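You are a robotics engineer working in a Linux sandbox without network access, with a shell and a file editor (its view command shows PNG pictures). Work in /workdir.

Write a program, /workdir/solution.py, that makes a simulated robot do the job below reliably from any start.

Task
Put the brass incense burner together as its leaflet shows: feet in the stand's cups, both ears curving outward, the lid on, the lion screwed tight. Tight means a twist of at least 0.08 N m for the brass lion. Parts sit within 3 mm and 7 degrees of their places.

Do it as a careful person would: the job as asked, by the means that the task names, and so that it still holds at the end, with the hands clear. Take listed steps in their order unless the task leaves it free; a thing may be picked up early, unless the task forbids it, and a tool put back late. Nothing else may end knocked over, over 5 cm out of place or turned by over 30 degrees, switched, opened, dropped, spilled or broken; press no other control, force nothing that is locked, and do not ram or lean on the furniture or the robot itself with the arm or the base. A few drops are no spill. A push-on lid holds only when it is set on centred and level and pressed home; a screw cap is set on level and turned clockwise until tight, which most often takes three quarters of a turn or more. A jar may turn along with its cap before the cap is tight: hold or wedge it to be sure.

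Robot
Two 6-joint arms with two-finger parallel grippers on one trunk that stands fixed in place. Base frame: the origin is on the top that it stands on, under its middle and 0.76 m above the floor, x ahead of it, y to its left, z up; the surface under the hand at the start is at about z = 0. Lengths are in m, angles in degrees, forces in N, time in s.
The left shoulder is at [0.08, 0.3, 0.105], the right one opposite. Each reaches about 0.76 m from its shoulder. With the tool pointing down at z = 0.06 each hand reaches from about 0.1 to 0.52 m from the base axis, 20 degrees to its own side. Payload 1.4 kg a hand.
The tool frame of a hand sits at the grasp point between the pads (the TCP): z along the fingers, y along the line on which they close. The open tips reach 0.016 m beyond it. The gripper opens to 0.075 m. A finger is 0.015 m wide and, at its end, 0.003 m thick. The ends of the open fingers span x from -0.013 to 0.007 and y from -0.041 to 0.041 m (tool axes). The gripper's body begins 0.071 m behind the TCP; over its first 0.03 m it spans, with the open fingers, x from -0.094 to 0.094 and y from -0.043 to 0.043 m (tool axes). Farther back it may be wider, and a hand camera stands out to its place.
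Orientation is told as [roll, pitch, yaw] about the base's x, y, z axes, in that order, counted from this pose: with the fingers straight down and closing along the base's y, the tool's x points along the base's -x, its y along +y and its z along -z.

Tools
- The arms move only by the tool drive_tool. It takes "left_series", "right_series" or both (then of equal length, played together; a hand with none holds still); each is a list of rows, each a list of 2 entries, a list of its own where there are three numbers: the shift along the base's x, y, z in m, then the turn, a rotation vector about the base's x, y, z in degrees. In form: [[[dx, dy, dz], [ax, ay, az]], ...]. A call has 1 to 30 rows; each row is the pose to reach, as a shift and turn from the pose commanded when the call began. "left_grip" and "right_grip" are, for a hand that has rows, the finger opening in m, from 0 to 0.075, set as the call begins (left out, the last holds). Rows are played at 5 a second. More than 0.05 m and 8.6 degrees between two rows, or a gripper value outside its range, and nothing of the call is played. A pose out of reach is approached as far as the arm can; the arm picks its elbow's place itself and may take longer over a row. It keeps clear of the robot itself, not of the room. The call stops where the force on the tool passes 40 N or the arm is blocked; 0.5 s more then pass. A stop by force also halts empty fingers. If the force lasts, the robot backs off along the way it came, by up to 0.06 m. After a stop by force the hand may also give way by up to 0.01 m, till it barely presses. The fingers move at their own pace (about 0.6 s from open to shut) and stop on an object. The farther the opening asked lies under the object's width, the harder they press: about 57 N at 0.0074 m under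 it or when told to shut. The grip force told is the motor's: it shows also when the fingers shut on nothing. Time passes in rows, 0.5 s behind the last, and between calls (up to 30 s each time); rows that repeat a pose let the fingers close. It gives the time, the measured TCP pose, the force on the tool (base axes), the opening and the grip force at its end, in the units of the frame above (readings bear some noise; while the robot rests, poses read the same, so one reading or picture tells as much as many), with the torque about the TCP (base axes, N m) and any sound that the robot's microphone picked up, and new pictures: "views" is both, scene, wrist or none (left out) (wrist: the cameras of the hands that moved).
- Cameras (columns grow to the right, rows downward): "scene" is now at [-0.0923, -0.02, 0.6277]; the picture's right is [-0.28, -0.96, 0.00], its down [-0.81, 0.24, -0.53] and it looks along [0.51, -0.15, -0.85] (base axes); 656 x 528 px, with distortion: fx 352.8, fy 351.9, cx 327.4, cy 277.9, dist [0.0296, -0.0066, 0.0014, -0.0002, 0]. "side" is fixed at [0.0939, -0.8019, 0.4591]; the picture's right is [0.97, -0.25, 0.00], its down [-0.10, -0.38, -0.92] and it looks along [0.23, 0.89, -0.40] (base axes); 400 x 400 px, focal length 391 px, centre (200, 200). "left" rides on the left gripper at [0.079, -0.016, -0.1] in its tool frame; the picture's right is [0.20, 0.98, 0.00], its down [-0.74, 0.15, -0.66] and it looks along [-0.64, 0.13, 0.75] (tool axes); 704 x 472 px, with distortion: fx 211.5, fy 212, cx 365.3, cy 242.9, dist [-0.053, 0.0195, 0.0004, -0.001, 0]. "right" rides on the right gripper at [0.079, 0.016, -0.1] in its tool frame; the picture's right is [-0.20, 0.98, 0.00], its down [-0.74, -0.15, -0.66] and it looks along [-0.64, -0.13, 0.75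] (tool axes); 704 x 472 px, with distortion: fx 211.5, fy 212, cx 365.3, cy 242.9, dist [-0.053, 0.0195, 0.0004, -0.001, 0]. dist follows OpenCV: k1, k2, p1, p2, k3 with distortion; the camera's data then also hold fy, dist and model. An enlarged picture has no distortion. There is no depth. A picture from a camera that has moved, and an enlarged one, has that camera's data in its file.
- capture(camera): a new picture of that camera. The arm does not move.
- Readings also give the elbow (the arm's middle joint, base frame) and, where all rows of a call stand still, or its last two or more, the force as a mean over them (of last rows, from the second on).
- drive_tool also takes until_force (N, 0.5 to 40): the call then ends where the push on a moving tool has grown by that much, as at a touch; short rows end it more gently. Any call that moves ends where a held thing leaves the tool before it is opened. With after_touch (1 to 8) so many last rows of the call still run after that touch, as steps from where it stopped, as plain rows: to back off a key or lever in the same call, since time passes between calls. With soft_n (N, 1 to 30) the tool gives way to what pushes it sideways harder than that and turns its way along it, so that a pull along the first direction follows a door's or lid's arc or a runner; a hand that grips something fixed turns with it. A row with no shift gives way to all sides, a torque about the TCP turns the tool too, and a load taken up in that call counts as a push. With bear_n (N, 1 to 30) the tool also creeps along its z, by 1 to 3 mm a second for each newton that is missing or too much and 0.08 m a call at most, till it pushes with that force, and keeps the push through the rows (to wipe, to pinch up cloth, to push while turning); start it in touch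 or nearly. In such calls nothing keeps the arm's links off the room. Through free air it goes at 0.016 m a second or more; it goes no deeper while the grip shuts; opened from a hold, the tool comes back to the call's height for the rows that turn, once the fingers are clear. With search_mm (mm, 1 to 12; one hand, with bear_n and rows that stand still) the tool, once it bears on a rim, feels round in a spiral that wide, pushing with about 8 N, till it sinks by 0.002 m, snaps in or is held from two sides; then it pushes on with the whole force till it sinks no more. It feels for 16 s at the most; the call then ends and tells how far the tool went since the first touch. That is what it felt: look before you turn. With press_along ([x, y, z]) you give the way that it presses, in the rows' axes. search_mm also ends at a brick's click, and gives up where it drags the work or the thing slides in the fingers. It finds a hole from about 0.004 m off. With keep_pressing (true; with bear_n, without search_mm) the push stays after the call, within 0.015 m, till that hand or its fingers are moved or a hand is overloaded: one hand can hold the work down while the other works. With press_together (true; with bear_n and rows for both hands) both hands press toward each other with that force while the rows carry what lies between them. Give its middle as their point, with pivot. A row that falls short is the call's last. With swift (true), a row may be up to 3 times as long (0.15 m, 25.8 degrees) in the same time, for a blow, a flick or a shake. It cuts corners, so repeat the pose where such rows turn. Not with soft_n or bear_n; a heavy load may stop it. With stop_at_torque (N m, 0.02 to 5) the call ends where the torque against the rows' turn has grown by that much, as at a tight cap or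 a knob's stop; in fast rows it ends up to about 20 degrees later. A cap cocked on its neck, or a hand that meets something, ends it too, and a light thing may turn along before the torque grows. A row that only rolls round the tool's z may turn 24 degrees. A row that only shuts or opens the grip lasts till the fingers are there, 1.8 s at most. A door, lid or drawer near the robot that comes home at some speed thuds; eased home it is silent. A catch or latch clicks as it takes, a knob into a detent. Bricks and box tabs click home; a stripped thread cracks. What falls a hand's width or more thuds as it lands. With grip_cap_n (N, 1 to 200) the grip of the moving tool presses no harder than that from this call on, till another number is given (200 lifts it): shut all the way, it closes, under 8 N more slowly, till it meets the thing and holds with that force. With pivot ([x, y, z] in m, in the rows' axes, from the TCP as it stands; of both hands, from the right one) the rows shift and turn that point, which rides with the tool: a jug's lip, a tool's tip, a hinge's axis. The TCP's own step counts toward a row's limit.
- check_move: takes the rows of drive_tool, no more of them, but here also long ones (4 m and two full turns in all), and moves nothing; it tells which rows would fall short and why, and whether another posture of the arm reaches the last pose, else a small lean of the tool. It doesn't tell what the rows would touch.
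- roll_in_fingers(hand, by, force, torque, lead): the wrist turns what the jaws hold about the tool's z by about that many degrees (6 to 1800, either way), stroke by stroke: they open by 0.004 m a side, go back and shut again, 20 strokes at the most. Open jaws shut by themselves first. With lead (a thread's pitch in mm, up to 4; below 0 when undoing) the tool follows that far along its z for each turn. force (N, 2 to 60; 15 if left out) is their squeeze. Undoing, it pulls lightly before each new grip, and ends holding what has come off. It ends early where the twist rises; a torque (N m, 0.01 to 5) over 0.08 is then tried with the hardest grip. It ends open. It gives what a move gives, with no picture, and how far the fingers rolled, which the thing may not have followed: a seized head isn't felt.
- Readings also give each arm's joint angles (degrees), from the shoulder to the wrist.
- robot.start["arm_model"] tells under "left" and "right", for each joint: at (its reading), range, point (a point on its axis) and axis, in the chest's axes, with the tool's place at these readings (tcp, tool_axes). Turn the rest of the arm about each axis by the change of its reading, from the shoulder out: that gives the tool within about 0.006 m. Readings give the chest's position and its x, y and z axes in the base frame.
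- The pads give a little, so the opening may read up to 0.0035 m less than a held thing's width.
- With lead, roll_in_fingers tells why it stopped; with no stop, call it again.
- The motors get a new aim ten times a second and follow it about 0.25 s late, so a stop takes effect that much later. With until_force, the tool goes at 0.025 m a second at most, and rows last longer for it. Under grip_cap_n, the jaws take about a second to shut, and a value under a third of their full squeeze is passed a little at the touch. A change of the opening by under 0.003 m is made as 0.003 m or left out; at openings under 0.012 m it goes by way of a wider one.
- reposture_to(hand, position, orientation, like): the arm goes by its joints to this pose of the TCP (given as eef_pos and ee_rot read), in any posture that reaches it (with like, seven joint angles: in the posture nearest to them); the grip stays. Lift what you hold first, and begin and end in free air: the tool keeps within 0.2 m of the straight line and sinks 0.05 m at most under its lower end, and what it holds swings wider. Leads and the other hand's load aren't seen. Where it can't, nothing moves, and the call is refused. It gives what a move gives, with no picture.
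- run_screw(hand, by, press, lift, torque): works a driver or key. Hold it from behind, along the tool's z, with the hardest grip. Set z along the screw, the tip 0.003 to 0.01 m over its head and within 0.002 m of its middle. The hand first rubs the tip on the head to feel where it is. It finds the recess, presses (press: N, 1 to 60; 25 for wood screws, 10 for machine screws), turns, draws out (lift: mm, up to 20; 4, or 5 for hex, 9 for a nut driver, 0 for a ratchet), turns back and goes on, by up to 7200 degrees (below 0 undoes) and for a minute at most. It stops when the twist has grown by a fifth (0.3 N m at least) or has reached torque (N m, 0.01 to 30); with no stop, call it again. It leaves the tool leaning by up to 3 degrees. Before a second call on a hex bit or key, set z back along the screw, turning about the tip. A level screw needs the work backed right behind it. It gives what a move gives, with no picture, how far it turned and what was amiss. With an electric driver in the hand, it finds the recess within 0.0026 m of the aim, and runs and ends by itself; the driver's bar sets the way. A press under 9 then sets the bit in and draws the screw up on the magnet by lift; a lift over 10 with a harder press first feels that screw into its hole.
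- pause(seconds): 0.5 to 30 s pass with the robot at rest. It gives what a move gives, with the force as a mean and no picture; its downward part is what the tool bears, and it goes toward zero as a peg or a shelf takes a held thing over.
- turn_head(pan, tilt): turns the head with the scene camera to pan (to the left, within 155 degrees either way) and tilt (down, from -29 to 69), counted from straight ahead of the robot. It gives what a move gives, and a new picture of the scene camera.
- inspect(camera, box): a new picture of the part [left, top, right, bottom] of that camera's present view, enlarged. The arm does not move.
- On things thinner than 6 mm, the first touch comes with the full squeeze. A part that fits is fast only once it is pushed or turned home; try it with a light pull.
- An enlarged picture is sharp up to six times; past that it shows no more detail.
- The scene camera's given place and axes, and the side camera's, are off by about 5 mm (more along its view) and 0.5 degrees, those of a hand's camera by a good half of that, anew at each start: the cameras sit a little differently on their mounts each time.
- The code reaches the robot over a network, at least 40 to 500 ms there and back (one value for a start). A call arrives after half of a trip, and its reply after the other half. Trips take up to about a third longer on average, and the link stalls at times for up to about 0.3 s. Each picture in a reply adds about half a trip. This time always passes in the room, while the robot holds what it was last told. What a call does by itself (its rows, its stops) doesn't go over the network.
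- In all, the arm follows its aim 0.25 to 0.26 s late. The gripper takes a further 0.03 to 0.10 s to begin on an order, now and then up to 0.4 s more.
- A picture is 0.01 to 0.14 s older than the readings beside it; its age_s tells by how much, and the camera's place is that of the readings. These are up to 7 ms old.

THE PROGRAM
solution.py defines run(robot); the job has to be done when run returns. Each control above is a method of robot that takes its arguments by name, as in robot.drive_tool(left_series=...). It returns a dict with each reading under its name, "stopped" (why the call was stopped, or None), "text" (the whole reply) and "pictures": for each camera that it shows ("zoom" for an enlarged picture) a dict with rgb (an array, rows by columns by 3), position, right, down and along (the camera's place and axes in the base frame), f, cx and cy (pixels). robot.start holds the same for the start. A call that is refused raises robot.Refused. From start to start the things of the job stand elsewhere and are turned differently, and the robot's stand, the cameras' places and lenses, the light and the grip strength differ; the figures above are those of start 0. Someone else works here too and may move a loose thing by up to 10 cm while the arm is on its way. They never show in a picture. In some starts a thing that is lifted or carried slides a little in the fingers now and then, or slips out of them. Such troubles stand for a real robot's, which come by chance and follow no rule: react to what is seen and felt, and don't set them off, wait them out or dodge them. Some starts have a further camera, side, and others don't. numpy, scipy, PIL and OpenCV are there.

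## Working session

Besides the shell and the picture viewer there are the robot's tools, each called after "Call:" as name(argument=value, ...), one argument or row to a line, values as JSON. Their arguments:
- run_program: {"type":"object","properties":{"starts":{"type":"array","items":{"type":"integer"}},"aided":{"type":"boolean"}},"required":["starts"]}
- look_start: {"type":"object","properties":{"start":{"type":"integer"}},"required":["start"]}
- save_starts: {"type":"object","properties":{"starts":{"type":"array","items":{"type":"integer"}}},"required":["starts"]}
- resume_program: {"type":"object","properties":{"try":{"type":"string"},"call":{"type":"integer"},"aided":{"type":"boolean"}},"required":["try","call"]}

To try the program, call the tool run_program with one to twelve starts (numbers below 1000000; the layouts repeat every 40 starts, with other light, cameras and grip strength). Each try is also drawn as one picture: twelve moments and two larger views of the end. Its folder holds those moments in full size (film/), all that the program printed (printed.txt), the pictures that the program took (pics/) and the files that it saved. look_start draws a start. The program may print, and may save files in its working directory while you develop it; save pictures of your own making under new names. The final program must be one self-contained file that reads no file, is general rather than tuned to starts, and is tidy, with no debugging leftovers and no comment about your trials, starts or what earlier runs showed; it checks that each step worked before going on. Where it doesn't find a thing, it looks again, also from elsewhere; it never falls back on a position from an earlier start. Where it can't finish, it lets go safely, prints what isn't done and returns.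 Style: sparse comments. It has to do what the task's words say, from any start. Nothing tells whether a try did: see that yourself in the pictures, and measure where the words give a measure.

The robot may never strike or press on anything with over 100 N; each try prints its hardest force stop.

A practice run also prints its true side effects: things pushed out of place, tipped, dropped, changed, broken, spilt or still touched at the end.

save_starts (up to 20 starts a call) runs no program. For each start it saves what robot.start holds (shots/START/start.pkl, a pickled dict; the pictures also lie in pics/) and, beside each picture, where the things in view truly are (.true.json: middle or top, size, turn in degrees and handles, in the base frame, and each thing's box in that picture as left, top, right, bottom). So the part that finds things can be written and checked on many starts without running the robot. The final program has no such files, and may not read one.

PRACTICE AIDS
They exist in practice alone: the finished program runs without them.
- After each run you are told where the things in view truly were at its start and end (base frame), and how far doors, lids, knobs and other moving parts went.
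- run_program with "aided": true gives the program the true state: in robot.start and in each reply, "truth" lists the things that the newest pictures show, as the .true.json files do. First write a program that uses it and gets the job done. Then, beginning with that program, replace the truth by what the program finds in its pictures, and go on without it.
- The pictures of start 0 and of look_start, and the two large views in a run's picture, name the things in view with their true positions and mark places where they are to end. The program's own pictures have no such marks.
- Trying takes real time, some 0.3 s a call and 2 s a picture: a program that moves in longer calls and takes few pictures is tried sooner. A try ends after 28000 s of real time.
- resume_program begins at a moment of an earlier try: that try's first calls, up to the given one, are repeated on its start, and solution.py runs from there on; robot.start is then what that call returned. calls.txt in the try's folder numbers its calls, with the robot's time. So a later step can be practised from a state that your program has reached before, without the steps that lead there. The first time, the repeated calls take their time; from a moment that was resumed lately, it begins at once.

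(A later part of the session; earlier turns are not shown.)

```bash
cd /workdir/dev; cat src/40_arm.py src/45_hand.py src/50_table.py
```

```text
# ---------------------------------------------------------------- moving an arm

DEAD_BAND = np.array([0.25, 0.7, 0.75, 0.95, 0.65, 0.7]) * DEG
STIFFNESS = np.array([80, 80, 80, 10, 10, 10.0])
OPEN = 0.075


class Trouble(Exception):
    """A step did not work out and may be tried again."""


def between(a, b, n):
    return [a + (b - a) * k / n for k in range(1, n + 1)]


class Drive:
    """The motors of one arm. Each joint rests within a dead band of its aim, so aims lead the wanted angles."""

    def __init__(self, robot, side):
        self.robot, self.side = robot, side
        self.chain = Chain(robot.start["arm_model"][side], np.array(robot.start["chest position"]))
        self.sag, self.band = np.zeros(6), DEAD_BAND.copy()
        self.weight, self.weight_at, self.opening = 0, np.zeros(3), OPEN
        self.take(robot.start)
        self.resync()

    @staticmethod
    def pose_in(reply, side):
        turn = Rotation.from_euler("xyz", reply[side + "_ee_rot"], degrees=True).as_matrix()
        return pose(reply[side + "_eef_pos"], turn @ TOOL_DOWN)

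    def take(self, reply):
        self.reply, self.gap = reply, reply[self.side + "_finger_gap"]
        self.q = self.chain.ik(self.pose_in(reply, self.side))
        self.held_back = any("out of reach" in key for key in reply)

    def resync(self):
        """Makes the present pose the commanded one."""
        self.aim = self.q
        self.take(self.robot.reposture_to(hand=self.side, position=self.reply[self.side + "_eef_pos"],
                                          orientation=self.reply[self.side + "_ee_rot"]))

    def play(self, aims, grip=None, **options):
        steps = []
        for before, aim in zip([self.aim, *aims], aims):
            d = offset(self.chain.fk(aim), self.chain.fk(before))
            size = max(np.linalg.norm(d[:3]) / 0.035, np.linalg.norm(d[3:]) / (7 * DEG),
                       np.abs(aim - before).max() / (7 * DEG))
            steps += between(before, aim, int(size) + 1)
        if grip is not None:
            options[self.side + "_grip"] = float(np.clip(grip, 0, OPEN))
            self.opening = grip or self.opening
        for k in range(0, len(steps), 30):
            start, chunk = self.chain.fk(self.aim), steps[k:k + 30]
            rows = [[d[:3].tolist(), (d[3:] / DEG).tolist()] for d in (offset(self.chain.fk(q), start) for q in chunk)]
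            self.take(self.robot.drive_tool(**{self.side + "_series": rows}, **options))
            self.aim = chunk[-1]
            if why := self.reply["stopped"]:
                self.resync()
                raise Trouble(why)

    def set_grip(self, grip, **options):
        self.play([self.aim] * 2, grip, **options)

    def lead(self, q, push=0):
        """What the aims have to add to these angles to bear the load and to push down with a force."""
        J = lever(self.chain.fk(q)[:3, :3] @ self.weight_at) @ self.chain.jacobian(q)
        return self.sag + J[2] * (self.weight - push) / STIFFNESS

    def follow(self, path, push=0, learn=True, **options):
        """Leads the joints along a path, pushing down meanwhile if asked to, and leaves them slack at its end."""
        lean, aims = np.zeros(6), []
        for before, q in zip([self.q, *path], path):
            lean = np.clip(lean + (q - before) / (0.04 * DEG), -1, 1)
            aims.append(q + self.lead(q, push) + self.band * lean)
        self.play([*aims, *aims[-1:] * 3, path[-1] + self.lead(path[-1])], **options)
        if learn and not push and not self.held_back:
            short = np.where(np.abs(lean) == 1, np.clip(path[-1] - self.q, -2 * DEG, 2 * DEG), 0)
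            self.sag = np.clip(self.sag + 0.35 * short, -2.5 * DEG, 2.5 * DEG)
            self.band = np.clip(self.band + 0.2 * short * lean, 0.5 * DEAD_BAND, 2.5 * DEAD_BAND)

    def settle(self, goal, point, within, tries=8):
        """Brings a point of the hand to its place at the goal, each time moving only the joints that pay."""
        if self.chain.room(goal) < 0:
            raise Trouble("a pose is out of reach")
        J = lever(self.chain.fk(goal)[:3, :3] @ point) @ self.chain.jacobian(goal)
        J[3:] *= 0.05
        scatter = (J ** 2).sum(0) * (0.12 * DEG) ** 2
        for _ in range(tries):
            miss = J @ (goal - self.q)
            if np.linalg.norm(miss) < within or self.held_back and np.linalg.norm(miss) > 5 * MM:
                return
            options = []
            for chosen in itertools.product((False, True), repeat=6):
                step = np.zeros(6)
                if any(chosen):
                    step[[*chosen]] = np.linalg.lstsq(J[:, [*chosen]], miss, rcond=None)[0]
                    options.append((((miss - J @ step) ** 2).sum() + scatter[[*chosen]].sum(), step))
            step = min(options, key=first)[1]
            self.follow([self.q + np.where(step != 0, np.sign(step) * np.maximum(np.abs(step), 0.05 * DEG), 0)])


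# ---------------------------------------------------------------- where a hand truly is

PAD, FINGERTIP = np.array([[1, 0, 8], [2, 0, 13]]) * MM


def gripper_balls():
    """Balls that fill the shut gripper of the right arm: centre, radius, and the side to which they open."""
    balls, z = [], 14.5
    while z > -60:
        far, inner, outer = finger_section(z)
        r = (outer - inner) / 2
        step = max(1.4 * r, 3)
        balls += [(x, side * (inner + r), z, r, side) for side in (-1, 1)
                  for x in np.linspace(far + r, 6.3 - r, int((6.3 - far - 2 * r) / step) + 2)]
        z -= step
    balls += [(x, y, -74, 19, 0) for x in (-81, -56, -31, -6) for y in (-48, -24, 0, 24, 48)]
    balls += [(-44, 0, z, 37, 0) for z in (-105, -135, -166)] + [(-80, 0, -127, 27, 0)]
    balls += [(10, 3, -108, 13, 0), (35, 7, -108, 13, 0), (58, 11, -108, 13, 0), (83, 16, -106, 24, 0)]
    return np.array(balls) * [MM, MM, MM, MM, 1]


# Balls along the links, each as a blend of the skeleton's points.
LINK_BALLS = np.array([np.maximum(1 - np.abs(np.arange(5) - s), 0) for s in (*np.linspace(0.8, 2, 7), 2.5, 3, 4)])


def pivoted(hand, angle):
    """The hand turned about the line between its pads."""
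    return hand @ pose(PAD, rot(EY * angle)) @ pose(-PAD)


def heading_pose(position, heading, tilt):
    return pose(position, rot(EZ * heading) @ rot(-EY * tilt) @ TOOL_DOWN)


class Arm(Drive):
    """An arm with a running estimate of how its hand lies off the motors' readings."""

    def __init__(self, robot, side):
        super().__init__(robot, side)
        self.outward = np.sign(self.chain.base[1])
        self.balls = gripper_balls() * [1, -self.outward, 1, 1, -self.outward]
        self.radii = np.r_[self.balls[:, 3], np.full(len(LINK_BALLS) - 3, 0.05), 0.048, 0.045, 0.046]
        self.held, self.hold, self.grip, self.misses = None, None, None, 0
        self.rest = self.tucked(self.outward * 50 * DEG, 0.2, 0.25, 35)
        self.forget()
        picture = robot.start["pictures"][side]
        start = Drive.pose_in(robot.start, side)
        self.hand = Body(start)
        self.camera = View(picture, self.hand, inv(start) @ camera_pose(picture))

    def forget(self):
        self.errors = np.zeros(self.effects(self.q).shape[1])
        self.unknown = np.eye(len(self.errors))
        self.last_seen, self.calibrated = self.q, False

    def slack(self, q):
        """How far each joint lies off its reading for each unknown: drift, zeros, gear ratios and bending."""
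        tool, points, axes = self.chain.frames(q)
        wrist = apply(tool, self.chain.wrist)
        places = np.array([(points[1] + points[2]) / 2, (points[2] + points[3]) / 2, (points[3] + wrist) / 2, wrist,
                           wrist + 0.07 * tool[:3, 2], apply(tool, self.weight_at)])
        levers = (np.cross(EZ, places - points[:, None]) * axes[:, None]).sum(2)
        torques = np.triu(levers, -1) @ [13, 10, 4.5, 4, 7.5, self.weight]
        sizes = [np.radians([0.1, 0.12, 0.12, 0.25, 0.45, 0.45]), np.full(6, 1.8 * DEG),
                 (q - np.radians([0, 0, 100, 50, 90, 0])) * 0.012, torques * np.radians([0, 0.3, 0.3, 1.2, 2.5, 2.5])]
        return np.hstack([np.diag(size) for size in sizes])

    def mounts(self, tool):
        """How the unknown seats of the arm's base and of its camera move the hand."""
        return np.hstack([lever(tool[:3, 3] - self.chain.base) @ np.sqrt(doubt(7, 3, 1.2, 0.7)),
                          block_diag(tool[:3, :3] * 0.5 * MM, tool[:3, :3] * 0.4 * DEG)])

    def effects(self, q):
        return np.hstack([self.chain.jacobian(q) @ self.slack(q), self.mounts(self.chain.fk(q))])

    def fading(self, q):
        fade = np.ones(len(self.errors))
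        fade[:6] = np.exp(-np.abs(q - self.last_seen).sum() / (50 * DEG))
        return fade

    def true(self, q):
        return nudge(self.chain.fk(q), self.effects(q) @ (self.fading(q) * self.errors))

    def joints_for(self, T):
        """The readings at which the hand truly has this pose; NaN where there are none."""
        q = self.chain.ik(T)
        for _ in range(3):
            if np.isnan(q).any():
                break
            q = self.chain.ik(self.chain.fk(q) @ inv(self.true(q)) @ T)
        return q

    def rough_joints(self, poses):
        """Like joints_for, for a stack of poses and to about a degree."""
        steps = (self.mounts(np.eye(4)) * self.errors[24:]).reshape(6, 2, 6).sum(2).T
        base, camera = (inv(nudge(np.eye(4), step)) for step in steps)
        q = self.chain.ik(base @ poses @ camera)
        samples = q[np.isfinite(self.strain(q))]
        samples = samples[::len(samples) // 16 + 1]
        return q - np.mean([self.slack(sample)[:, 6:] @ self.errors[6:24] for sample in (*samples, self.q)], 0)

    def expect(self):
        """Sets the hand's body to where the readings put it."""
        fade, X = self.fading(self.q), self.effects(self.q)
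        self.errors, self.last_seen = self.errors * fade, self.q
        self.unknown = self.unknown * np.outer(fade, fade) + np.diag(1 - fade ** 2)
        self.hand.expect(self.true(self.q), X @ self.unknown @ X.T + doubt(0.3, 0.3, 0.1, 0.1))
        if self.held:
            self.held.T = self.hand.T @ self.hold

    def learn(self):
        """Takes in where the last fit has found the hand."""
        gain = self.unknown @ self.effects(self.q).T @ np.linalg.inv(self.hand.doubt)
        self.errors = self.errors + gain @ offset(self.hand.T, self.hand.expected)
        self.unknown = self.unknown - gain @ (self.hand.doubt - self.hand.doubt_left) @ gain.T

    def screens(self):
        """The bodies of the arm that may hide things."""
        points = self.chain.skeleton(self.q) / MM
        links = Shape([rod(a, b, 42, sides=8) for a, b in zip(points, points[1:])])
        return [Rider(self.hand, fingers_shape(self.gap / MM + 1.5)), Rider(self.hand, PALM), Body(np.eye(4), links)]

    def gripper(self, hand, gap):
        return apply(hand, self.balls[:, :3] + self.balls[:, 4:] * EY * np.asarray(gap)[..., None, None] / 2)

    def bulk(self, q, hand, gap):
        """The centres of the balls that stand for gripper and links, for one posture or a stack of them."""
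        points = self.chain.skeleton(q)
        off = apply(hand, self.chain.wrist[None]) - points[..., 3:4, :]
        return np.concatenate([self.gripper(hand, gap), LINK_BALLS @ (points + off * np.c_[[0, 0.5, 1, 1, 1]])], -2)

    def volume(self, path, gap):
        """The balls of the arm and its load at each posture of a path: centres and radii."""
        hands = np.array([self.true(q) for q in path])
        load = apply(hands @ self.hold, self.held.shape.sparse) if self.held else np.zeros((len(path), 0, 3))
        return np.hstack([self.bulk(np.array(path), hands, gap), load]), np.r_[self.radii, np.zeros(load.shape[1])]

    def strain(self, q):
        """How awkward postures are; infinite for those that are out of bounds."""
        room = self.chain.room(q) / DEG
        q = np.nan_to_num(q) / DEG
        allowed = (room > 3) & (q[..., 0] < 88) & (q[..., 0] > -60) & (q[..., 1] > -36) & (q[..., 2] > 22)
        return np.where(allowed, (5 / np.maximum(room, 3)) ** 2 + ((q[..., 4] - 90) / 75) ** 4 + (q[..., 5] / 115) ** 4
                        + np.maximum(45 - q[..., 2], 0) / 25 + np.maximum(-15 - q[..., 1], 0) / 20, np.inf)

    def eased(self, T):
        """Joints for a pose, or for the nearest one tipped outward that the wrist allows."""
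        across = unit(np.cross(T[:3, 3] - self.chain.base, EZ))
        for tip in range(0, 70, 3):
            q = self.joints_for(nudge(T, np.r_[0, 0, 0, across * tip * DEG]))
            if np.isfinite(self.strain(q)):
                return q
        return np.full(6, np.nan)

    def leaning(self, q):
        """The turn that would set the load upright."""
        up = (self.true(q) @ self.hold)[:3, 2]
        return unit(np.cross(up, EZ)) * np.arccos(min(up[2], 1))

    def levelled(self, path):
        """A path bent so that the load stays as upright as the joints allow."""
        bent = []
        for q in path[:-1]:
            hand, turn = self.true(q), self.leaning(q)
            options = (self.joints_for(nudge(hand, np.r_[0, 0, 0, share * turn])) for share in np.arange(1, 0, -0.1))
            bent.append(next((option for option in options if self.chain.room(option) > DEG), q))
        bent.append(path[-1])
        return bent if np.abs(np.diff([self.q, *bent], axis=0)).max() < 20 * DEG else path

    def tucked(self, heading, radius=0.25, height=0.28, tilt=45):
        place = self.chain.base[:2] + radius * np.array([np.cos(heading), np.sin(heading)])
        return self.chain.ik(heading_pose([*place, height], heading, tilt * DEG))

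    @property
    def parking(self):
        """Out of the scene camera's way, but low over the table as long as there is a load."""
        return self.tucked(-self.outward * 20 * DEG, 0.2, 0.16, 20) if self.held else self.rest

    def bearing(self, point):
        return np.arctan2(point[1] - self.chain.base[1], point[0] - self.chain.base[0])


# ---------------------------------------------------------------- what is where

TURN_STEP = {"bowl": 15, "block": 12, "ear": 12, "lion": 20, "stand": 360, "lid": 360}
WORK_AREA = np.array(list(itertools.product(np.linspace(0.05, 0.62, 8), np.linspace(-0.38, 0.32, 8), (0, 0.1))))
WELL_SEEN = 0.42


def turned(degrees):
    return pose(axes=rot(EZ * degrees * DEG))


SEATS = {"bowl": [pose([0, 0, 26.5 * MM]) @ turned(yaw) for yaw in (0, 120, 240)],
         "ear": [turned(yaw) @ pose([SOCKET_OUT * MM, 0, SOCKET_TOP * MM]) for yaw in (0, 180)],
         "lid": [pose([0, 0, (NECK_TOP - 6.8) * MM]) @ turned(yaw) for yaw in range(0, 360, 30)],
         "lion": [pose([0, 0, (KNOB_TOP + 3) * MM]) @ turned(yaw) for yaw in range(0, 360, 10)]}


class Part(Body):
    """A thing of the job. It rests on the table, is held, or is seated on a carrier."""

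    def __init__(self, kind):
        super().__init__(None, SHAPES[kind])
        self.kind, self.carrier, self.seat = kind, None, None
< truncated lines 310-357 >
...Body(camera_pose(picture), None, doubt(0.1, 8, 0.6, 0.01))
        self.camera = View(picture, self.head)
        self.parts = [Part(kind) for kind in ("stand", "bowl", "lid", "block", "ear", "ear", "lion")]
        self.stand, self.bowl, self.lid, self.block, *self.ears, self.lion = self.parts
        self.pieces = [self.bowl, *self.ears, self.lid, self.lion]
        self.leaflet, self.chart = None, None

    def carrier_of(self, part):
        return {"bowl": self.stand, "lion": self.lid}.get(part.kind, self.bowl)

    def open_seats(self, part):
        """The seats that a part can be in as things stand."""
        carrier = self.carrier_of(part)
        taken = [other.seat for other in self.pieces if other is not part and other.home]
        ready = part in self.pieces and (carrier.sure if carrier is self.stand else carrier.home)
        return [seat for seat in SEATS[part.kind] if not any(seat is other for other in taken)] if ready else []

    def nearest_seat(self, part, T):
        """The open seat that is nearest to a pose, and the step from there to the pose."""
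        seats = [(seat, offset(T, self.carrier_of(part).T @ seat)) for seat in self.open_seats(part)]
        return min(seats, key=lambda s: np.linalg.norm(s[1] * [1, 1, 1, 0.05, 0.05, 0.05]), default=(None, np.ones(6)))

    def holder(self, part):
        return next((arm for arm in self.arms if arm.held is part), None)

    def loose(self, part):
        return part.carrier is None and not self.holder(part)

    def placed(self):
        return [part for part in self.parts if part.T is not None]

    def burner(self):
        return [self.stand, *(part for part in self.pieces if part.carrier)]

    def in_sight(self, view, part):
        blockers = [*self.placed(), *self.screens()]
        return len(view.contour(part, blockers)[0]) > max(0.5 * len(view.contour(part, [part])[0]), 40)

    def screens(self):
        return [screen for arm in self.arms for screen in arm.screens()]

    def links(self, parts):
        return [(part, part.carrier, part.seat, part.play()) for part in parts if part.carrier in parts]

    def fit_burner(self, view, T, blockers):
        """Fits the stand with all that sits on it, starting from a pose of the stand."""
        parts = self.burner()
        for part in parts:
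            part.suppose(part.carrier.T @ part.seat if part.carrier else T, 5, 6)
        support = fit([view], parts, parts, blockers, (5, 2.5, 1.2), self.links(parts))
        for part in parts:
            part.support = support.get((view, part), 0)
        return np.mean([part.support for part in parts[:2] if part is self.stand or part.home])

    def candidates(self, chart, part):
        if part is self.stand and self.bowl.carrier:
            cloud = np.vstack([apply(inv(part.T) @ member.T, member.shape.cloud) for member in self.burner()])
            whole = types.SimpleNamespace(cloud=cloud, middle=cloud.mean(0), tone="brass")
            return [T for _, T in chart.search(whole, [turned(yaw) for yaw in range(0, 360, 15)], 6)]
        poses = [resting(part.kind, down, yaw=yaw * DEG) for down in RESTS[part.kind]
                 for yaw in range(0, 360, TURN_STEP[part.kind] if down == UPRIGHT else min(TURN_STEP[part.kind], 20))]
        found = [T for _, T in chart.search(part.shape, poses, 8 if len(RESTS[part.kind]) > 2 else 3)]
        if part is self.stand:
            return [T @ turned(yaw) for T in found[:2] for yaw in range(0, 120, 12)]
        if part.kind == "ear" and self.block.T is not None:
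            found += [self.block.T @ pose([x, 0, 0.028]) @ turned(yaw) for x in (-0.035, 0.035) for yaw in (90, -90)]
        return found

    def tumbled(self, view, chart, part, screens):
        """Poses in which a part that has fallen may lie, also leaning on or on top of something."""
        shape, supports = part.shape, [body for body in self.placed() if body.sure]
        poses = [resting(part.kind, down, yaw=yaw * DEG) for down in directions(50) for yaw in range(0, 360, 30)]
        for _, T in chart.search(shape, poses, 14):
            part.expect(chart.tip(shape, T)[1], doubt(6, 6, 12, 12))
            fit([view], [part], [part], screens, (8, 4, 2))
            for height in np.arange(0, 0.04, 0.002):
                T = chart.at_height(shape, part.T, height)
                if all(body.shape.depth(apply(inv(body.T) @ T, shape.sparse)) < 2 * MM for body in supports):
                    yield T
                    break

    def find_seated(self, view, part, blockers):
        """Tells whether a missing part lies in one of its seats after all."""
        carrier, before, results = self.carrier_of(part), part.T, []
        for seat in self.open_seats(part)[::{"lid": 12, "lion": 3}.get(part.kind, 1)]:
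            part.expect(carrier.T @ seat, doubt(2, 2, 3, 10))
            results.append((fit([view], [part], [part], blockers, (3, 2, 1.2)).get((view, part), 0), part.T))
        support, part.T = max([(0.5, before), *results], key=first)
        if support > 0.5:
            part.carrier = carrier
            part.sit()
        return support > 0.5

    def judge(self, view, chart, part, T, blockers):
        """Fits a part from this pose on. Returns how well edges and colours bear it out."""
        if part is self.stand:
            support = self.fit_burner(view, T, blockers)
            return support, 1 if self.bowl.carrier else chart.match(part.shape, part.T, 0)[0]
        part.suppose(T, 5, 8)
        support = fit([view], [part], [part], blockers, (5, 2.5, 1.2)).get((view, part), 0)
        return support, chart.match(part.shape, part.T, 0)[0]

    def find(self, view, wanted):
        """Confirms or searches the wanted parts in one view. Those that it finds become sure."""
        chart, screens = Chart(view), self.screens()
        chart.cover_leaflet(self.leaflet)

        def blockers():
            return screens + [p for p in self.placed() if p.sure]

        def accept(part):
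            for member in self.burner() if part is self.stand else [part]:
                member.sure = True
                if member is not self.block:
                    chart.cover(member)

        def good(support, colour, least=WELL_SEEN):
            return support > least and colour > 0.35 and support + colour > 1.05

        for part in self.placed():
            if part.sure and part.carrier is None:
                accept(part)
        for part in wanted:
            before = [(p, p.T) for p in self.placed()]
            least = 0.55 if part.astray else WELL_SEEN
            if part.T is not None and good(*self.judge(view, chart, part, part.T, blockers()), least):
                accept(part)
            else:
                for p, T in before:
                    p.T = T
        for part in (part for part in wanted if not part.sure):
            if self.find_seated(view, part, blockers()):
                accept(part)
                continue
            before, results = [(p, p.T) for p in self.parts], []
            poses = self.candidates(chart, part) + ([] if part.T is None else [part.T])
            if part.astray and part in self.pieces:
                poses += self.tumbled(view, chart, part, screens)
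            for T in poses:
                if all(np.linalg.norm(apply(T, part.shape.middle) - p.middle) > 0.02 for p in self.placed() if p.sure):
                    results.append((self.judge(view, chart, part, T, blockers()), part.T))
            best = max(results, key=lambda r: sum(r[0]), default=None)
            if best and good(*best[0]):
                self.judge(view, chart, part, best[1], blockers())
                accept(part)
            else:
                for p, T in before:
                    p.T = T
        return chart

    def wide_view(self, name, camera):
        strays = [part.last_place * [1, 1, 0] + AROUND * [0.25, 0.25, 0] for part in self.parts if part.astray]
        box = box_round(camera, np.vstack([WORK_AREA, *strays]))
        return box and View(mosaic(self.robot, name, box, camera.size), camera.body, camera.mount)

    def find_leaflet(self, view):
        """Finds the large parts, corrects the scene camera's pose by them, and finds the leaflet."""
        whole = View(self.robot.capture(camera="scene")["pictures"]["scene"], self.head)
        self.leaflet = Body(leaflet_in(whole), SHAPES["leaflet"])
        self.find(view, self.parts[:3])
        upright = [part for part in self.parts[:3] if part.sure]
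        for part in upright:
            part.suppose(part.T, 10, 3)
        fit([view], upright, [*upright, self.head], spans=(3, 1.5, 1.2))
        self.leaflet.T = leaflet_in(whole)

    def overview(self):
        """Goes over the whole table with the scene camera. What is hidden from it keeps its place."""
        for arm in self.arms:
            arm.expect()
        view = self.wide_view("scene", self.camera)
        if self.leaflet is None:
            self.find_leaflet(view)
        wanted = [part for part in self.parts if self.loose(part) and (not part.sure or self.in_sight(view, part))]
        for part in wanted:
            part.sure = False
        self.chart = self.find(view, wanted)
        if self.stand in wanted and self.stand.sure:
            gone = [part for part in self.burner()[1:] if part.support < 0.25 and self.in_sight(view, part)]
            gone += [part for part in self.burner()[1:] if part.carrier in gone and part not in gone]
            for part in gone:
                part.unseat()
                part.T, part.sure, part.astray = None, False, True
            if gone:
                self.find(view, gone)

    def zoom(self, name, camera, points):
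        box = box_round(camera, points, camera.size / 6)
        if box:
            return View(self.robot.inspect(camera=name, box=box)["pictures"]["zoom"], camera.body, camera.mount)

    def glance(self, arm):
        """Checks that none of the loose things in sight has left its place."""
        for each in self.arms:
            each.expect()
        things = [part for part in self.placed() if part.sure and self.loose(part) and part.alarms < 3]
        if not things:
            return
        points = np.vstack([apply(part.T, part.shape.hull) + margin for part in things for margin in 0.008 * AROUND])
        views = [self.zoom(arm.side, arm.camera, points), self.zoom("scene", self.camera, points)]
        for part in things:
            blockers, supports = [p for p in self.placed() if p is not part] + self.screens(), []
            for view in (view for view in views if view and self.in_sight(view, part)):
                twin = Body(part.T, part.shape, doubt(6, 3, 2, 4))
                supports += fit([view], [twin], [twin], blockers, (7, 3, 1.5)).values()
            if max(supports, default=1) < 0.22:
                part.sure, part.alarms = False, part.alarms + 1
                raise Trouble(f"the {part.kind} has been moved")

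    def measure(self, arm, subjects, focus, grip):
        """Fits hand, load and subjects in the hand's camera and the scene camera. Returns the views if that works."""
        bodies = [*subjects, arm.held] if arm.held else [*subjects]
        points = np.vstack([apply(p.T, p.shape.hull) for p in focus or bodies])
        points = np.vstack([points + margin for margin in 0.008 * AROUND])
        wrist, scene = self.zoom(arm.side, arm.camera, points), self.zoom("scene", self.camera, points)
        views = [view for view in (wrist, scene) if view]
        blockers, before = [*self.placed(), *self.screens()], [(p, p.T) for p in bodies]
        for attempt in range(2):
            links = self.links(subjects)
            for part, T in before:
                part.suppose(T, 2 + 3 * attempt, 2 + 4 * attempt)
                if not self.loose(part) and not part.carrier:
                    part.expect(T, doubt(100, 100, 50, 50) if part is arm.held else doubt(4, 4, 2, 2))
            if arm.held:
                slack = doubt(0.7, 0.7, 1, 1) if grip is None else grip
                links.append((arm.held, arm.hand, arm.hold, slack + attempt * doubt(3, 3, 8, 8)))
            if wrist and not arm.held and (attempt or not arm.calibrated):
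                aim(wrist, subjects, blockers, 3 if arm.calibrated else 8)
            spans = (10, 6, 3, 1.5, 1) if attempt or not arm.calibrated else (5, 2.5, 1.2, 0.8)
            support = fit(views, bodies, [arm.hand, *bodies], blockers, spans, links)
            seen = [max((support.get((view, part), 0) for view in views), default=0)
                    for part in (bodies[0], arm.held or bodies[0])]
            ties = [support[key] for key in [(scene, arm.held), *((wrist, part) for part in subjects)] if key in support]
            tied = max(ties, default=0) > WELL_SEEN if arm.calibrated else sum(ties) > 0.52 * len(ties)
            if min(seen) > WELL_SEEN and (tied or not subjects):
                arm.learn()
                if arm.held:
                    arm.hold = inv(arm.hand.T) @ arm.held.T
                return views
            arm.hand.T = arm.hand.expected
        for part, T in before:
            part.T = T

    def find_load(self, arm):
        """Searches the hand's camera for a load that has swung or slid in the fingers."""
        part, hand, results = arm.held, arm.hand.T, []
        view = self.zoom(arm.side, arm.camera, apply(hand, PAD) + 1.6 * part.shape.radius * AROUND)
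        blockers, sag = self.screens(), hand[:3, 1] * hand[2, 1] - EZ
        for angle, slid in itertools.product(range(-90, 91, 15), (0, 0.008)):
            part.expect(shifted(pivoted(hand, angle * DEG) @ arm.hold, slid * sag), doubt(4, 4, 8, 8))
            results.append((fit([view], [part], [part], blockers, (8, 4, 2, 1)).get((view, part), 0), part.T))
        support, T = max(results, key=first)
        if support > WELL_SEEN:
            arm.hold = inv(hand) @ T
        arm.expect()
        return support > WELL_SEEN

    def look(self, arm, subjects, focus=None, grip=None):
        """Measures hand, load and subjects against each other.

        focus names the parts to zoom in on; grip is the doubt about a load that has just been gripped."""
        for each in self.arms:
            each.expect()
        hold, views = arm.hold, self.measure(arm, subjects, focus, grip)
        if not views and arm.held and self.find_load(arm):
            views = self.measure(arm, subjects, focus, doubt(1.5, 1.5, 3, 3))
        arm.misses = 0 if views else arm.misses + 1
        if not views:
            part = subjects[0] if subjects else arm.held
            part.astray = self.loose(part)
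            part.sure = not part.astray
            raise Trouble(f"the {part.kind} is not where it was expected")
        if arm.held and grip is None and np.linalg.norm(offset(arm.hold, hold)[3:]) > 10 * DEG:
            raise Trouble(f"the {arm.held.kind} has swung in the fingers")
        return views
```

```bash
cd /workdir/dev; sed -n 18,75p src/50_table.py; cat src/30_vision.py
```

```text
class Part(Body):
    """A thing of the job. It rests on the table, is held, or is seated on a carrier."""

    def __init__(self, kind):
        super().__init__(None, SHAPES[kind])
        self.kind, self.carrier, self.seat = kind, None, None
        self.sure, self.astray, self.home = False, False, False
        self.support, self.detours, self.alarms = 0, 0, 0
        self.last_place = np.array([0.33, 0, 0])

    @property
    def middle(self):
        return apply(self.T, self.shape.middle)

    def play(self):
        """How far it may lie off its seat."""
        return doubt(0.5, 1, 2, 3) if self.kind == "ear" else doubt(0.7, 1, 0.7, 0.1 if self.kind == "lid" else 2)

    def sit(self):
        """Judges from the last fit whether it sits in its place on its carrier."""
        relative = inv(self.carrier.T) @ self.T
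        seats = SEATS[self.kind]
        if self.kind in ("lid", "lion"):
            height = relative[2, 3] if self.kind == "lion" else seats[0][2, 3]
            seats = [pose([0, 0, min(height, seats[0][2, 3] + 0.5 * MM)], rot(EZ * yaw_of(relative)))]
        seat = min(seats, key=lambda s: np.abs(s - relative).sum())
        miss = offset(relative, seat)
        self.home = np.hypot(*miss[:2]) < 2.5 * MM and abs(miss[2]) < 2 * MM and np.linalg.norm(miss[3:]) < 6 * DEG
        self.seat = seat if self.home else relative
        return self.home

    def unseat(self):
        self.carrier, self.seat, self.home = None, None, False

    def suppose(self, T, xy=2, yaw=2):
        """Expects it to rest about there."""
        level = self.kind != "ear" and T[2, 2] > (0.99 if self.kind == "lion" else 0.999)
        yaw = 0.1 if level and self.kind == "lid" else yaw
        if level and self.carrier is None:
            T = pose([*T[:2, 3], 0], rot(EZ * yaw_of(T)))
        if self.carrier:
            self.expect(T, doubt(xy + 3, 3, 3, yaw + 3))
        else:
            self.expect(T, doubt(xy, 0.3, 0.15, yaw) if level else doubt(xy, 0.6 * xy, 1.5 * yaw, yaw) if self.astray else doubt(xy, 1.2, 3, yaw))


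class Table:
    """The parts, as the cameras find them."""

    def __init__(self, robot):
        self.robot = robot
        self.arms = [Arm(robot, side) for side in ("left", "right")]
        picture = robot.start["pictures"]["scene"]
        self.head = Body(camera_pose(picture), None, doubt(0.1, 8, 0.6, 0.01))
        self.camera = View(picture, self.head)
        self.parts = [Part(kind) for kind in ("stand", "bowl", "lid", "block", "ear", "ear", "lion")]


# ---------------------------------------------------------------- fitting meshes to pictures

class Body:
    """A rigid thing: its pose, where it is expected before a fit, and the covariance of that."""

    def __init__(self, T, shape=None, spread=None):
        self.shape = shape
        self.expect(T, spread)

    def expect(self, T, spread):
        self.T, self.expected, self.doubt = T, T, spread


class Rider:
    """A shape that goes wherever a body goes."""

    def __init__(self, body, shape):
        self.body, self.shape = body, shape

    @property
    def T(self):
        return self.body.T


def doubt(xy, z, tilt, yaw):
    return np.diag([xy * MM, xy * MM, z * MM, tilt * DEG, tilt * DEG, yaw * DEG]) ** 2


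def camera_pose(picture):
    axes = np.array([picture["right"], picture["down"], picture["along"]]).T
    return pose(picture["position"], Rotation.from_matrix(axes).as_matrix())


def brassiness(rgb):
    red, green, blue = np.moveaxis(rgb, -1, 0)
    return (np.minimum(red, 1.5 * green) - blue) / (red + blue + 12)


def likeness(rgb, tone):
    """How well colours suit a material, from 0 to 1."""
    warmth = brassiness(rgb)
    if tone == "dark":
        return np.clip((190 - rgb.max(-1)) / 90, 0, 1) * np.clip((0.3 - warmth) / 0.15, 0, 1)
    return np.clip((warmth - 0.2) / (0.3 if tone == "brass" else 0.1), 0, 1)


class View:
    """An undistorted picture from a camera that rides on a body."""

    def __init__(self, picture, body, mount=None):
        self.body, self.mount = body, np.eye(4) if mount is None else mount
        self.f = np.array([picture["f"], picture.get("fy", picture["f"])])
        self.centre = np.array([picture["cx"], picture["cy"]]) - 0.5
        self.lens = picture.get("dist")
        self.matrix = np.array([[self.f[0], 0, self.centre[0]], [0, self.f[1], self.centre[1]], [0, 0, 1]])
        self.rgb = np.asarray(picture["rgb"])
        if self.lens is not None:
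            self.rgb = cv2.undistort(self.rgb, self.matrix, np.array(self.lens, float))
        self.size = np.array(self.rgb.shape[1::-1])
        self.blurred = {}

    @property
    def T(self):
        return self.body.T @ self.mount

    def project(self, points):
        p = apply(inv(self.T), points)
        return p[..., :2] / np.maximum(p[..., 2:], 1e-3) * self.f + self.centre

    def rays(self, pixels):
        xy = (np.asarray(pixels, float) - self.centre) / self.f
        return np.concatenate([xy, np.ones_like(xy[..., :1])], -1) @ self.T[:3, :3].T

    def on_level(self, pixels, height):
        rays, eye = self.rays(pixels), self.T[:3, 3]
        return eye + rays * (height - eye[2]) / np.minimum(rays[..., 2:], -1e-3)

    def inside(self, pixels, margin=0):
        return ((pixels > margin) & (pixels < self.size - 1 - margin)).all(-1)

    def smooth(self, scale):
        if scale not in self.blurred:
            self.blurred[scale] = cv2.GaussianBlur(self.rgb.astype(np.float32), (0, 0), 0.6 * scale)
        return self.blurred[scale]

    def hidden(self, points, bodies):
        """Which of these points lie behind one of the bodies."""
        eye = self.T[:3, 3]
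        covered = np.zeros(len(points), bool)
        for body in bodies:
            back, shape = inv(body.T), body.shape
            local_eye = apply(back, eye)
            rays = apply(back, points) - local_eye
            near = np.flatnonzero(~covered & (np.linalg.norm(
                np.cross(unit(rays), shape.middle - local_eye), axis=1) < shape.radius))
            if not len(near):
                continue
            reach = ((shape.quads[:, 0] - local_eye) * shape.normals).sum(1)
            front = reach < 0
            quads, rays = shape.quads[front] - local_eye, rays[near]
            walls = unit(np.cross(quads, np.roll(quads, -1, 1)) * 1e6).astype(np.float32)
            probe = rays.astype(np.float32)
            i, j = np.nonzero((probe @ walls[:, 0].T <= 0) & (probe @ walls[:, 2].T <= 0))
            hit = ((probe[i] * walls[j, 1]).sum(1) <= 0) & ((probe[i] * walls[j, 3]).sum(1) <= 0)
            i, j = i[hit], j[hit]
            share = reach[front][j] / np.minimum((rays[i] * shape.normals[front][j]).sum(1), -1e-12)
            covered[near[i[(1 - share) * np.linalg.norm(rays[i], axis=1) > 0.5 * MM]]] = True
        return covered

    def contour(self, body, blockers, count=260):
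        """Visible outline and crease points of a body: places, picture normals, outline flags, sources."""
        shape, eye = body.shape, apply(inv(body.T), self.T[:3, 3])
        ray = unit(shape.edges.mean(1) - eye)
        facing = (shape.sides * ray[:, None]).sum(2) < 0
        outline = facing[:, 0] != facing[:, 1]
        index = np.flatnonzero(outline | (shape.sharp & facing[:, 0]))
        normal = np.cross(shape.edges[index, 1] - shape.edges[index, 0], ray[index])
        length = np.cumsum(np.linalg.norm(normal, axis=1))
        step = np.interp((np.arange(2 * count) + 0.5) * length[-1] / (2 * count),
                         np.r_[0, length], np.arange(len(index) + 1))
        index, normal, share = index[step.astype(int)], unit(normal[step.astype(int)]), step[:, None] % 1
        outward = unit(shape.sides[index].sum(1))
        normal *= np.where((normal * outward).sum(1) < 0, -1, 1)[:, None]
        local = shape.edges[index, 0] * (1 - share) + shape.edges[index, 1] * share
        points = apply(body.T, local)
        keep = np.flatnonzero(self.inside(self.project(points), 4))
        lifted = local + 0.15 * MM * np.where(outline[index, None], normal, outward)
        keep = keep[~self.hidden(apply(body.T, lifted[keep]), blockers)]
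        across = unit((normal[keep] @ body.T[:3, :3].T @ self.T[:3, :3])[:, :2])
        return points[keep], across, outline[index[keep]], (index[keep], share[keep])

    def edges_near(self, pixels, across, outline, span, tone):
        """The four likeliest edges on each point's normal: offsets in pixels and strengths."""
        scale = max(1, int(round(span / 9)))
        reach = int(np.ceil(span / scale)) + 4
        steps = np.arange(-reach, reach + 1) * scale
        line = pixels[:, None] + steps[:, None] * across[:, None]
        along = across[:, None, ::-1] * [1, -1] * 1.5 * scale
        colour = sum(cv2.remap(self.smooth(scale), (line + k * along).astype(np.float32), None,
                               cv2.INTER_LINEAR, borderMode=cv2.BORDER_REPLICATE) for k in (-1, 0, 1)) / 3
        slope = np.linalg.norm(np.gradient(colour, axis=1), axis=2)
        suits = likeness(colour, tone)

        def at(values, k):
            return values[:, 3 + k:values.shape[1] - 3 + k]

        before, here, after = at(slope, -1), at(slope, 0), at(slope, 1)
        ridge = np.maximum(here - np.minimum(at(slope, -3), at(slope, 3)) - 0.7, 0)
        strength = ridge / (ridge + 0.04 * (at(colour.max(2), 0) + 40))
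        inner, outer = at(suits, -2), at(suits, 2)
        strength *= np.where(outline[:, None], 0.45 * inner + 0.55 * np.maximum(inner - outer, 0),
                             0.45 * np.minimum(inner, outer))
        strength *= (here > before) & (here >= after)
        place = steps[3:-3] + scale * np.clip(
            0.5 * (after - before) / np.maximum(2 * here - before - after, 1e-6), -0.5, 0.5)
        best = np.argsort(-strength, 1)[:, :4]
        return np.take_along_axis(place, best, 1), np.take_along_axis(strength, best, 1)


class Match:
    """The edges found near one body's contour in one view."""

    def __init__(self, view, body, blockers, span):
        self.view, self.body = view, body
        self.points, across, self.outline, self.source = view.contour(body, blockers)
        self.valid = len(self.points) >= 12
        if not self.valid:
            return
        T = view.T
        p = apply(inv(T), self.points)
        self.pixels, self.across = view.project(self.points), across
        self.pull = (np.c_[across, -(across * p[:, :2] / p[:, 2:]).sum(1)] * view.f[0] / p[:, 2:]) @ T[:3, :3].T
        self.per_mm = np.median(view.f[0] / p[:, 2]) * MM
        self.span = max(span * self.per_mm, 2.5)
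        self.grain = max(0.7, 0.2 * self.per_mm)
        self.places, self.strengths = view.edges_near(self.pixels, across, self.outline, self.span, body.shape.tone)

    def jacobian(self, free):
        J = np.zeros((len(self.points), 6 * len(free)))
        for body, sign in ((self.body, 1), (self.view.body, -1)):
            if body in free:
                k = 6 * free.index(body)
                J[:, k:k + 6] += sign * np.c_[self.pull, np.cross(self.points - body.T[:3, 3], self.pull)]
        return J

    def targets(self, moved, width):
        """Where each point is drawn to and how firmly."""
        width = max(width * self.span, self.grain)
        like = self.strengths * np.exp(-0.5 * ((self.places - moved[:, None]) / width) ** 2)
        total = like.sum(1) + 1e-9
        return (like * self.places).sum(1) / total, total / (total + 0.25) * 0.25 / width ** 2

    def support(self):
        """How much of the contour lies on an edge, from 0 to 1."""
        near = np.exp(-0.5 * (self.places / (1.5 * self.grain)) ** 2)
        return (np.minimum(self.strengths / 0.2, 1) * near).max(1).sum() / (len(near) + 8)


def fit(views, bodies, free, blockers=(), spans=(5, 2.5, 1.2, 1.2), links=()):
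    """Moves the free bodies till the meshes lie on the pictures' edges. Returns each body's support per view.

    A link (body, carrier, relative pose, doubt) keeps a body near its place on another."""
    blockers = [*bodies, *(b for b in blockers if b not in bodies)]
    for span in spans:
        matches = [m for m in (Match(v, b, blockers, span) for v in views for b in bodies) if m.valid]
        jacobians = [m.jacobian(free) for m in matches]
        firm = block_diag(*(np.linalg.inv(body.doubt) for body in free))
        wanted = firm @ np.concatenate([offset(body.expected, body.T) for body in free])
        for body, carrier, relative, slack in links:
            rows = np.zeros((6, 6 * len(free)))
            i, j = 6 * free.index(body), 6 * free.index(carrier)
            rows[:, i:i + 6], rows[:, j:j + 6] = np.eye(6), -lever(body.T[:3, 3] - carrier.T[:3, 3])
            weighted = rows.T @ np.linalg.inv(slack)
            firm, wanted = firm + weighted @ rows, wanted + weighted @ offset(carrier.T @ relative, body.T)
        step = np.zeros(6 * len(free))
        for width in np.geomspace(0.6, 0.15, 14):
            A, b = firm.copy(), wanted.copy()
            for match, J in zip(matches, jacobians):
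                goal, weight = match.targets(J @ step, width)
                A += (J.T * weight) @ J
                b += J.T @ (weight * goal)
            step = np.linalg.solve(A, b)
        for k, body in enumerate(free):
            body.T = nudge(body.T, step[6 * k:6 * k + 6])
    left = np.linalg.inv(firm + 0.3 * (A - firm))
    for k, body in enumerate(free):
        body.doubt_left = left[6 * k:6 * k + 6, 6 * k:6 * k + 6]
    return {(v, b): m.support() for v in views for b in bodies for m in [Match(v, b, blockers, 1)] if m.valid}


def aim(view, bodies, blockers, degrees):
    """Swings a camera so that the bodies' outlines fall on the edges of the brass in its picture."""
    found = [view.contour(body, [*bodies, *blockers], 100) for body in bodies]
    points, across, outline = (np.concatenate([f[k] for f in found]) for k in range(3))
    if outline.sum() < 20:
        return
    T, across = view.T, across[outline]
    local = apply(inv(T), points[outline])
    gap = max(2, int(view.f[0] * 0.5 * DEG))
    brass = likeness(view.smooth(gap), "brass")
    grid = np.arange(-degrees, degrees + 0.1, 0.5) * DEG
    swings = np.array(list(itertools.product(grid, grid, grid[::4])))
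    p = local @ Rotation.from_rotvec(swings).as_matrix()
    pixels = p[..., :2] / p[..., 2:] * view.f + view.centre
    inner, outer = (cv2.remap(brass, (pixels + k * gap * across).astype(np.float32), None, cv2.INTER_LINEAR,
                              borderMode=cv2.BORDER_REPLICATE) for k in (-1, 1))
    best = swings[np.argmax((inner - 0.8 * outer).mean(1) - 0.05 * (swings ** 2).sum(1) / grid[0] ** 2)]
    view.body.T = T @ pose(axes=rot(best)) @ inv(view.mount)
```

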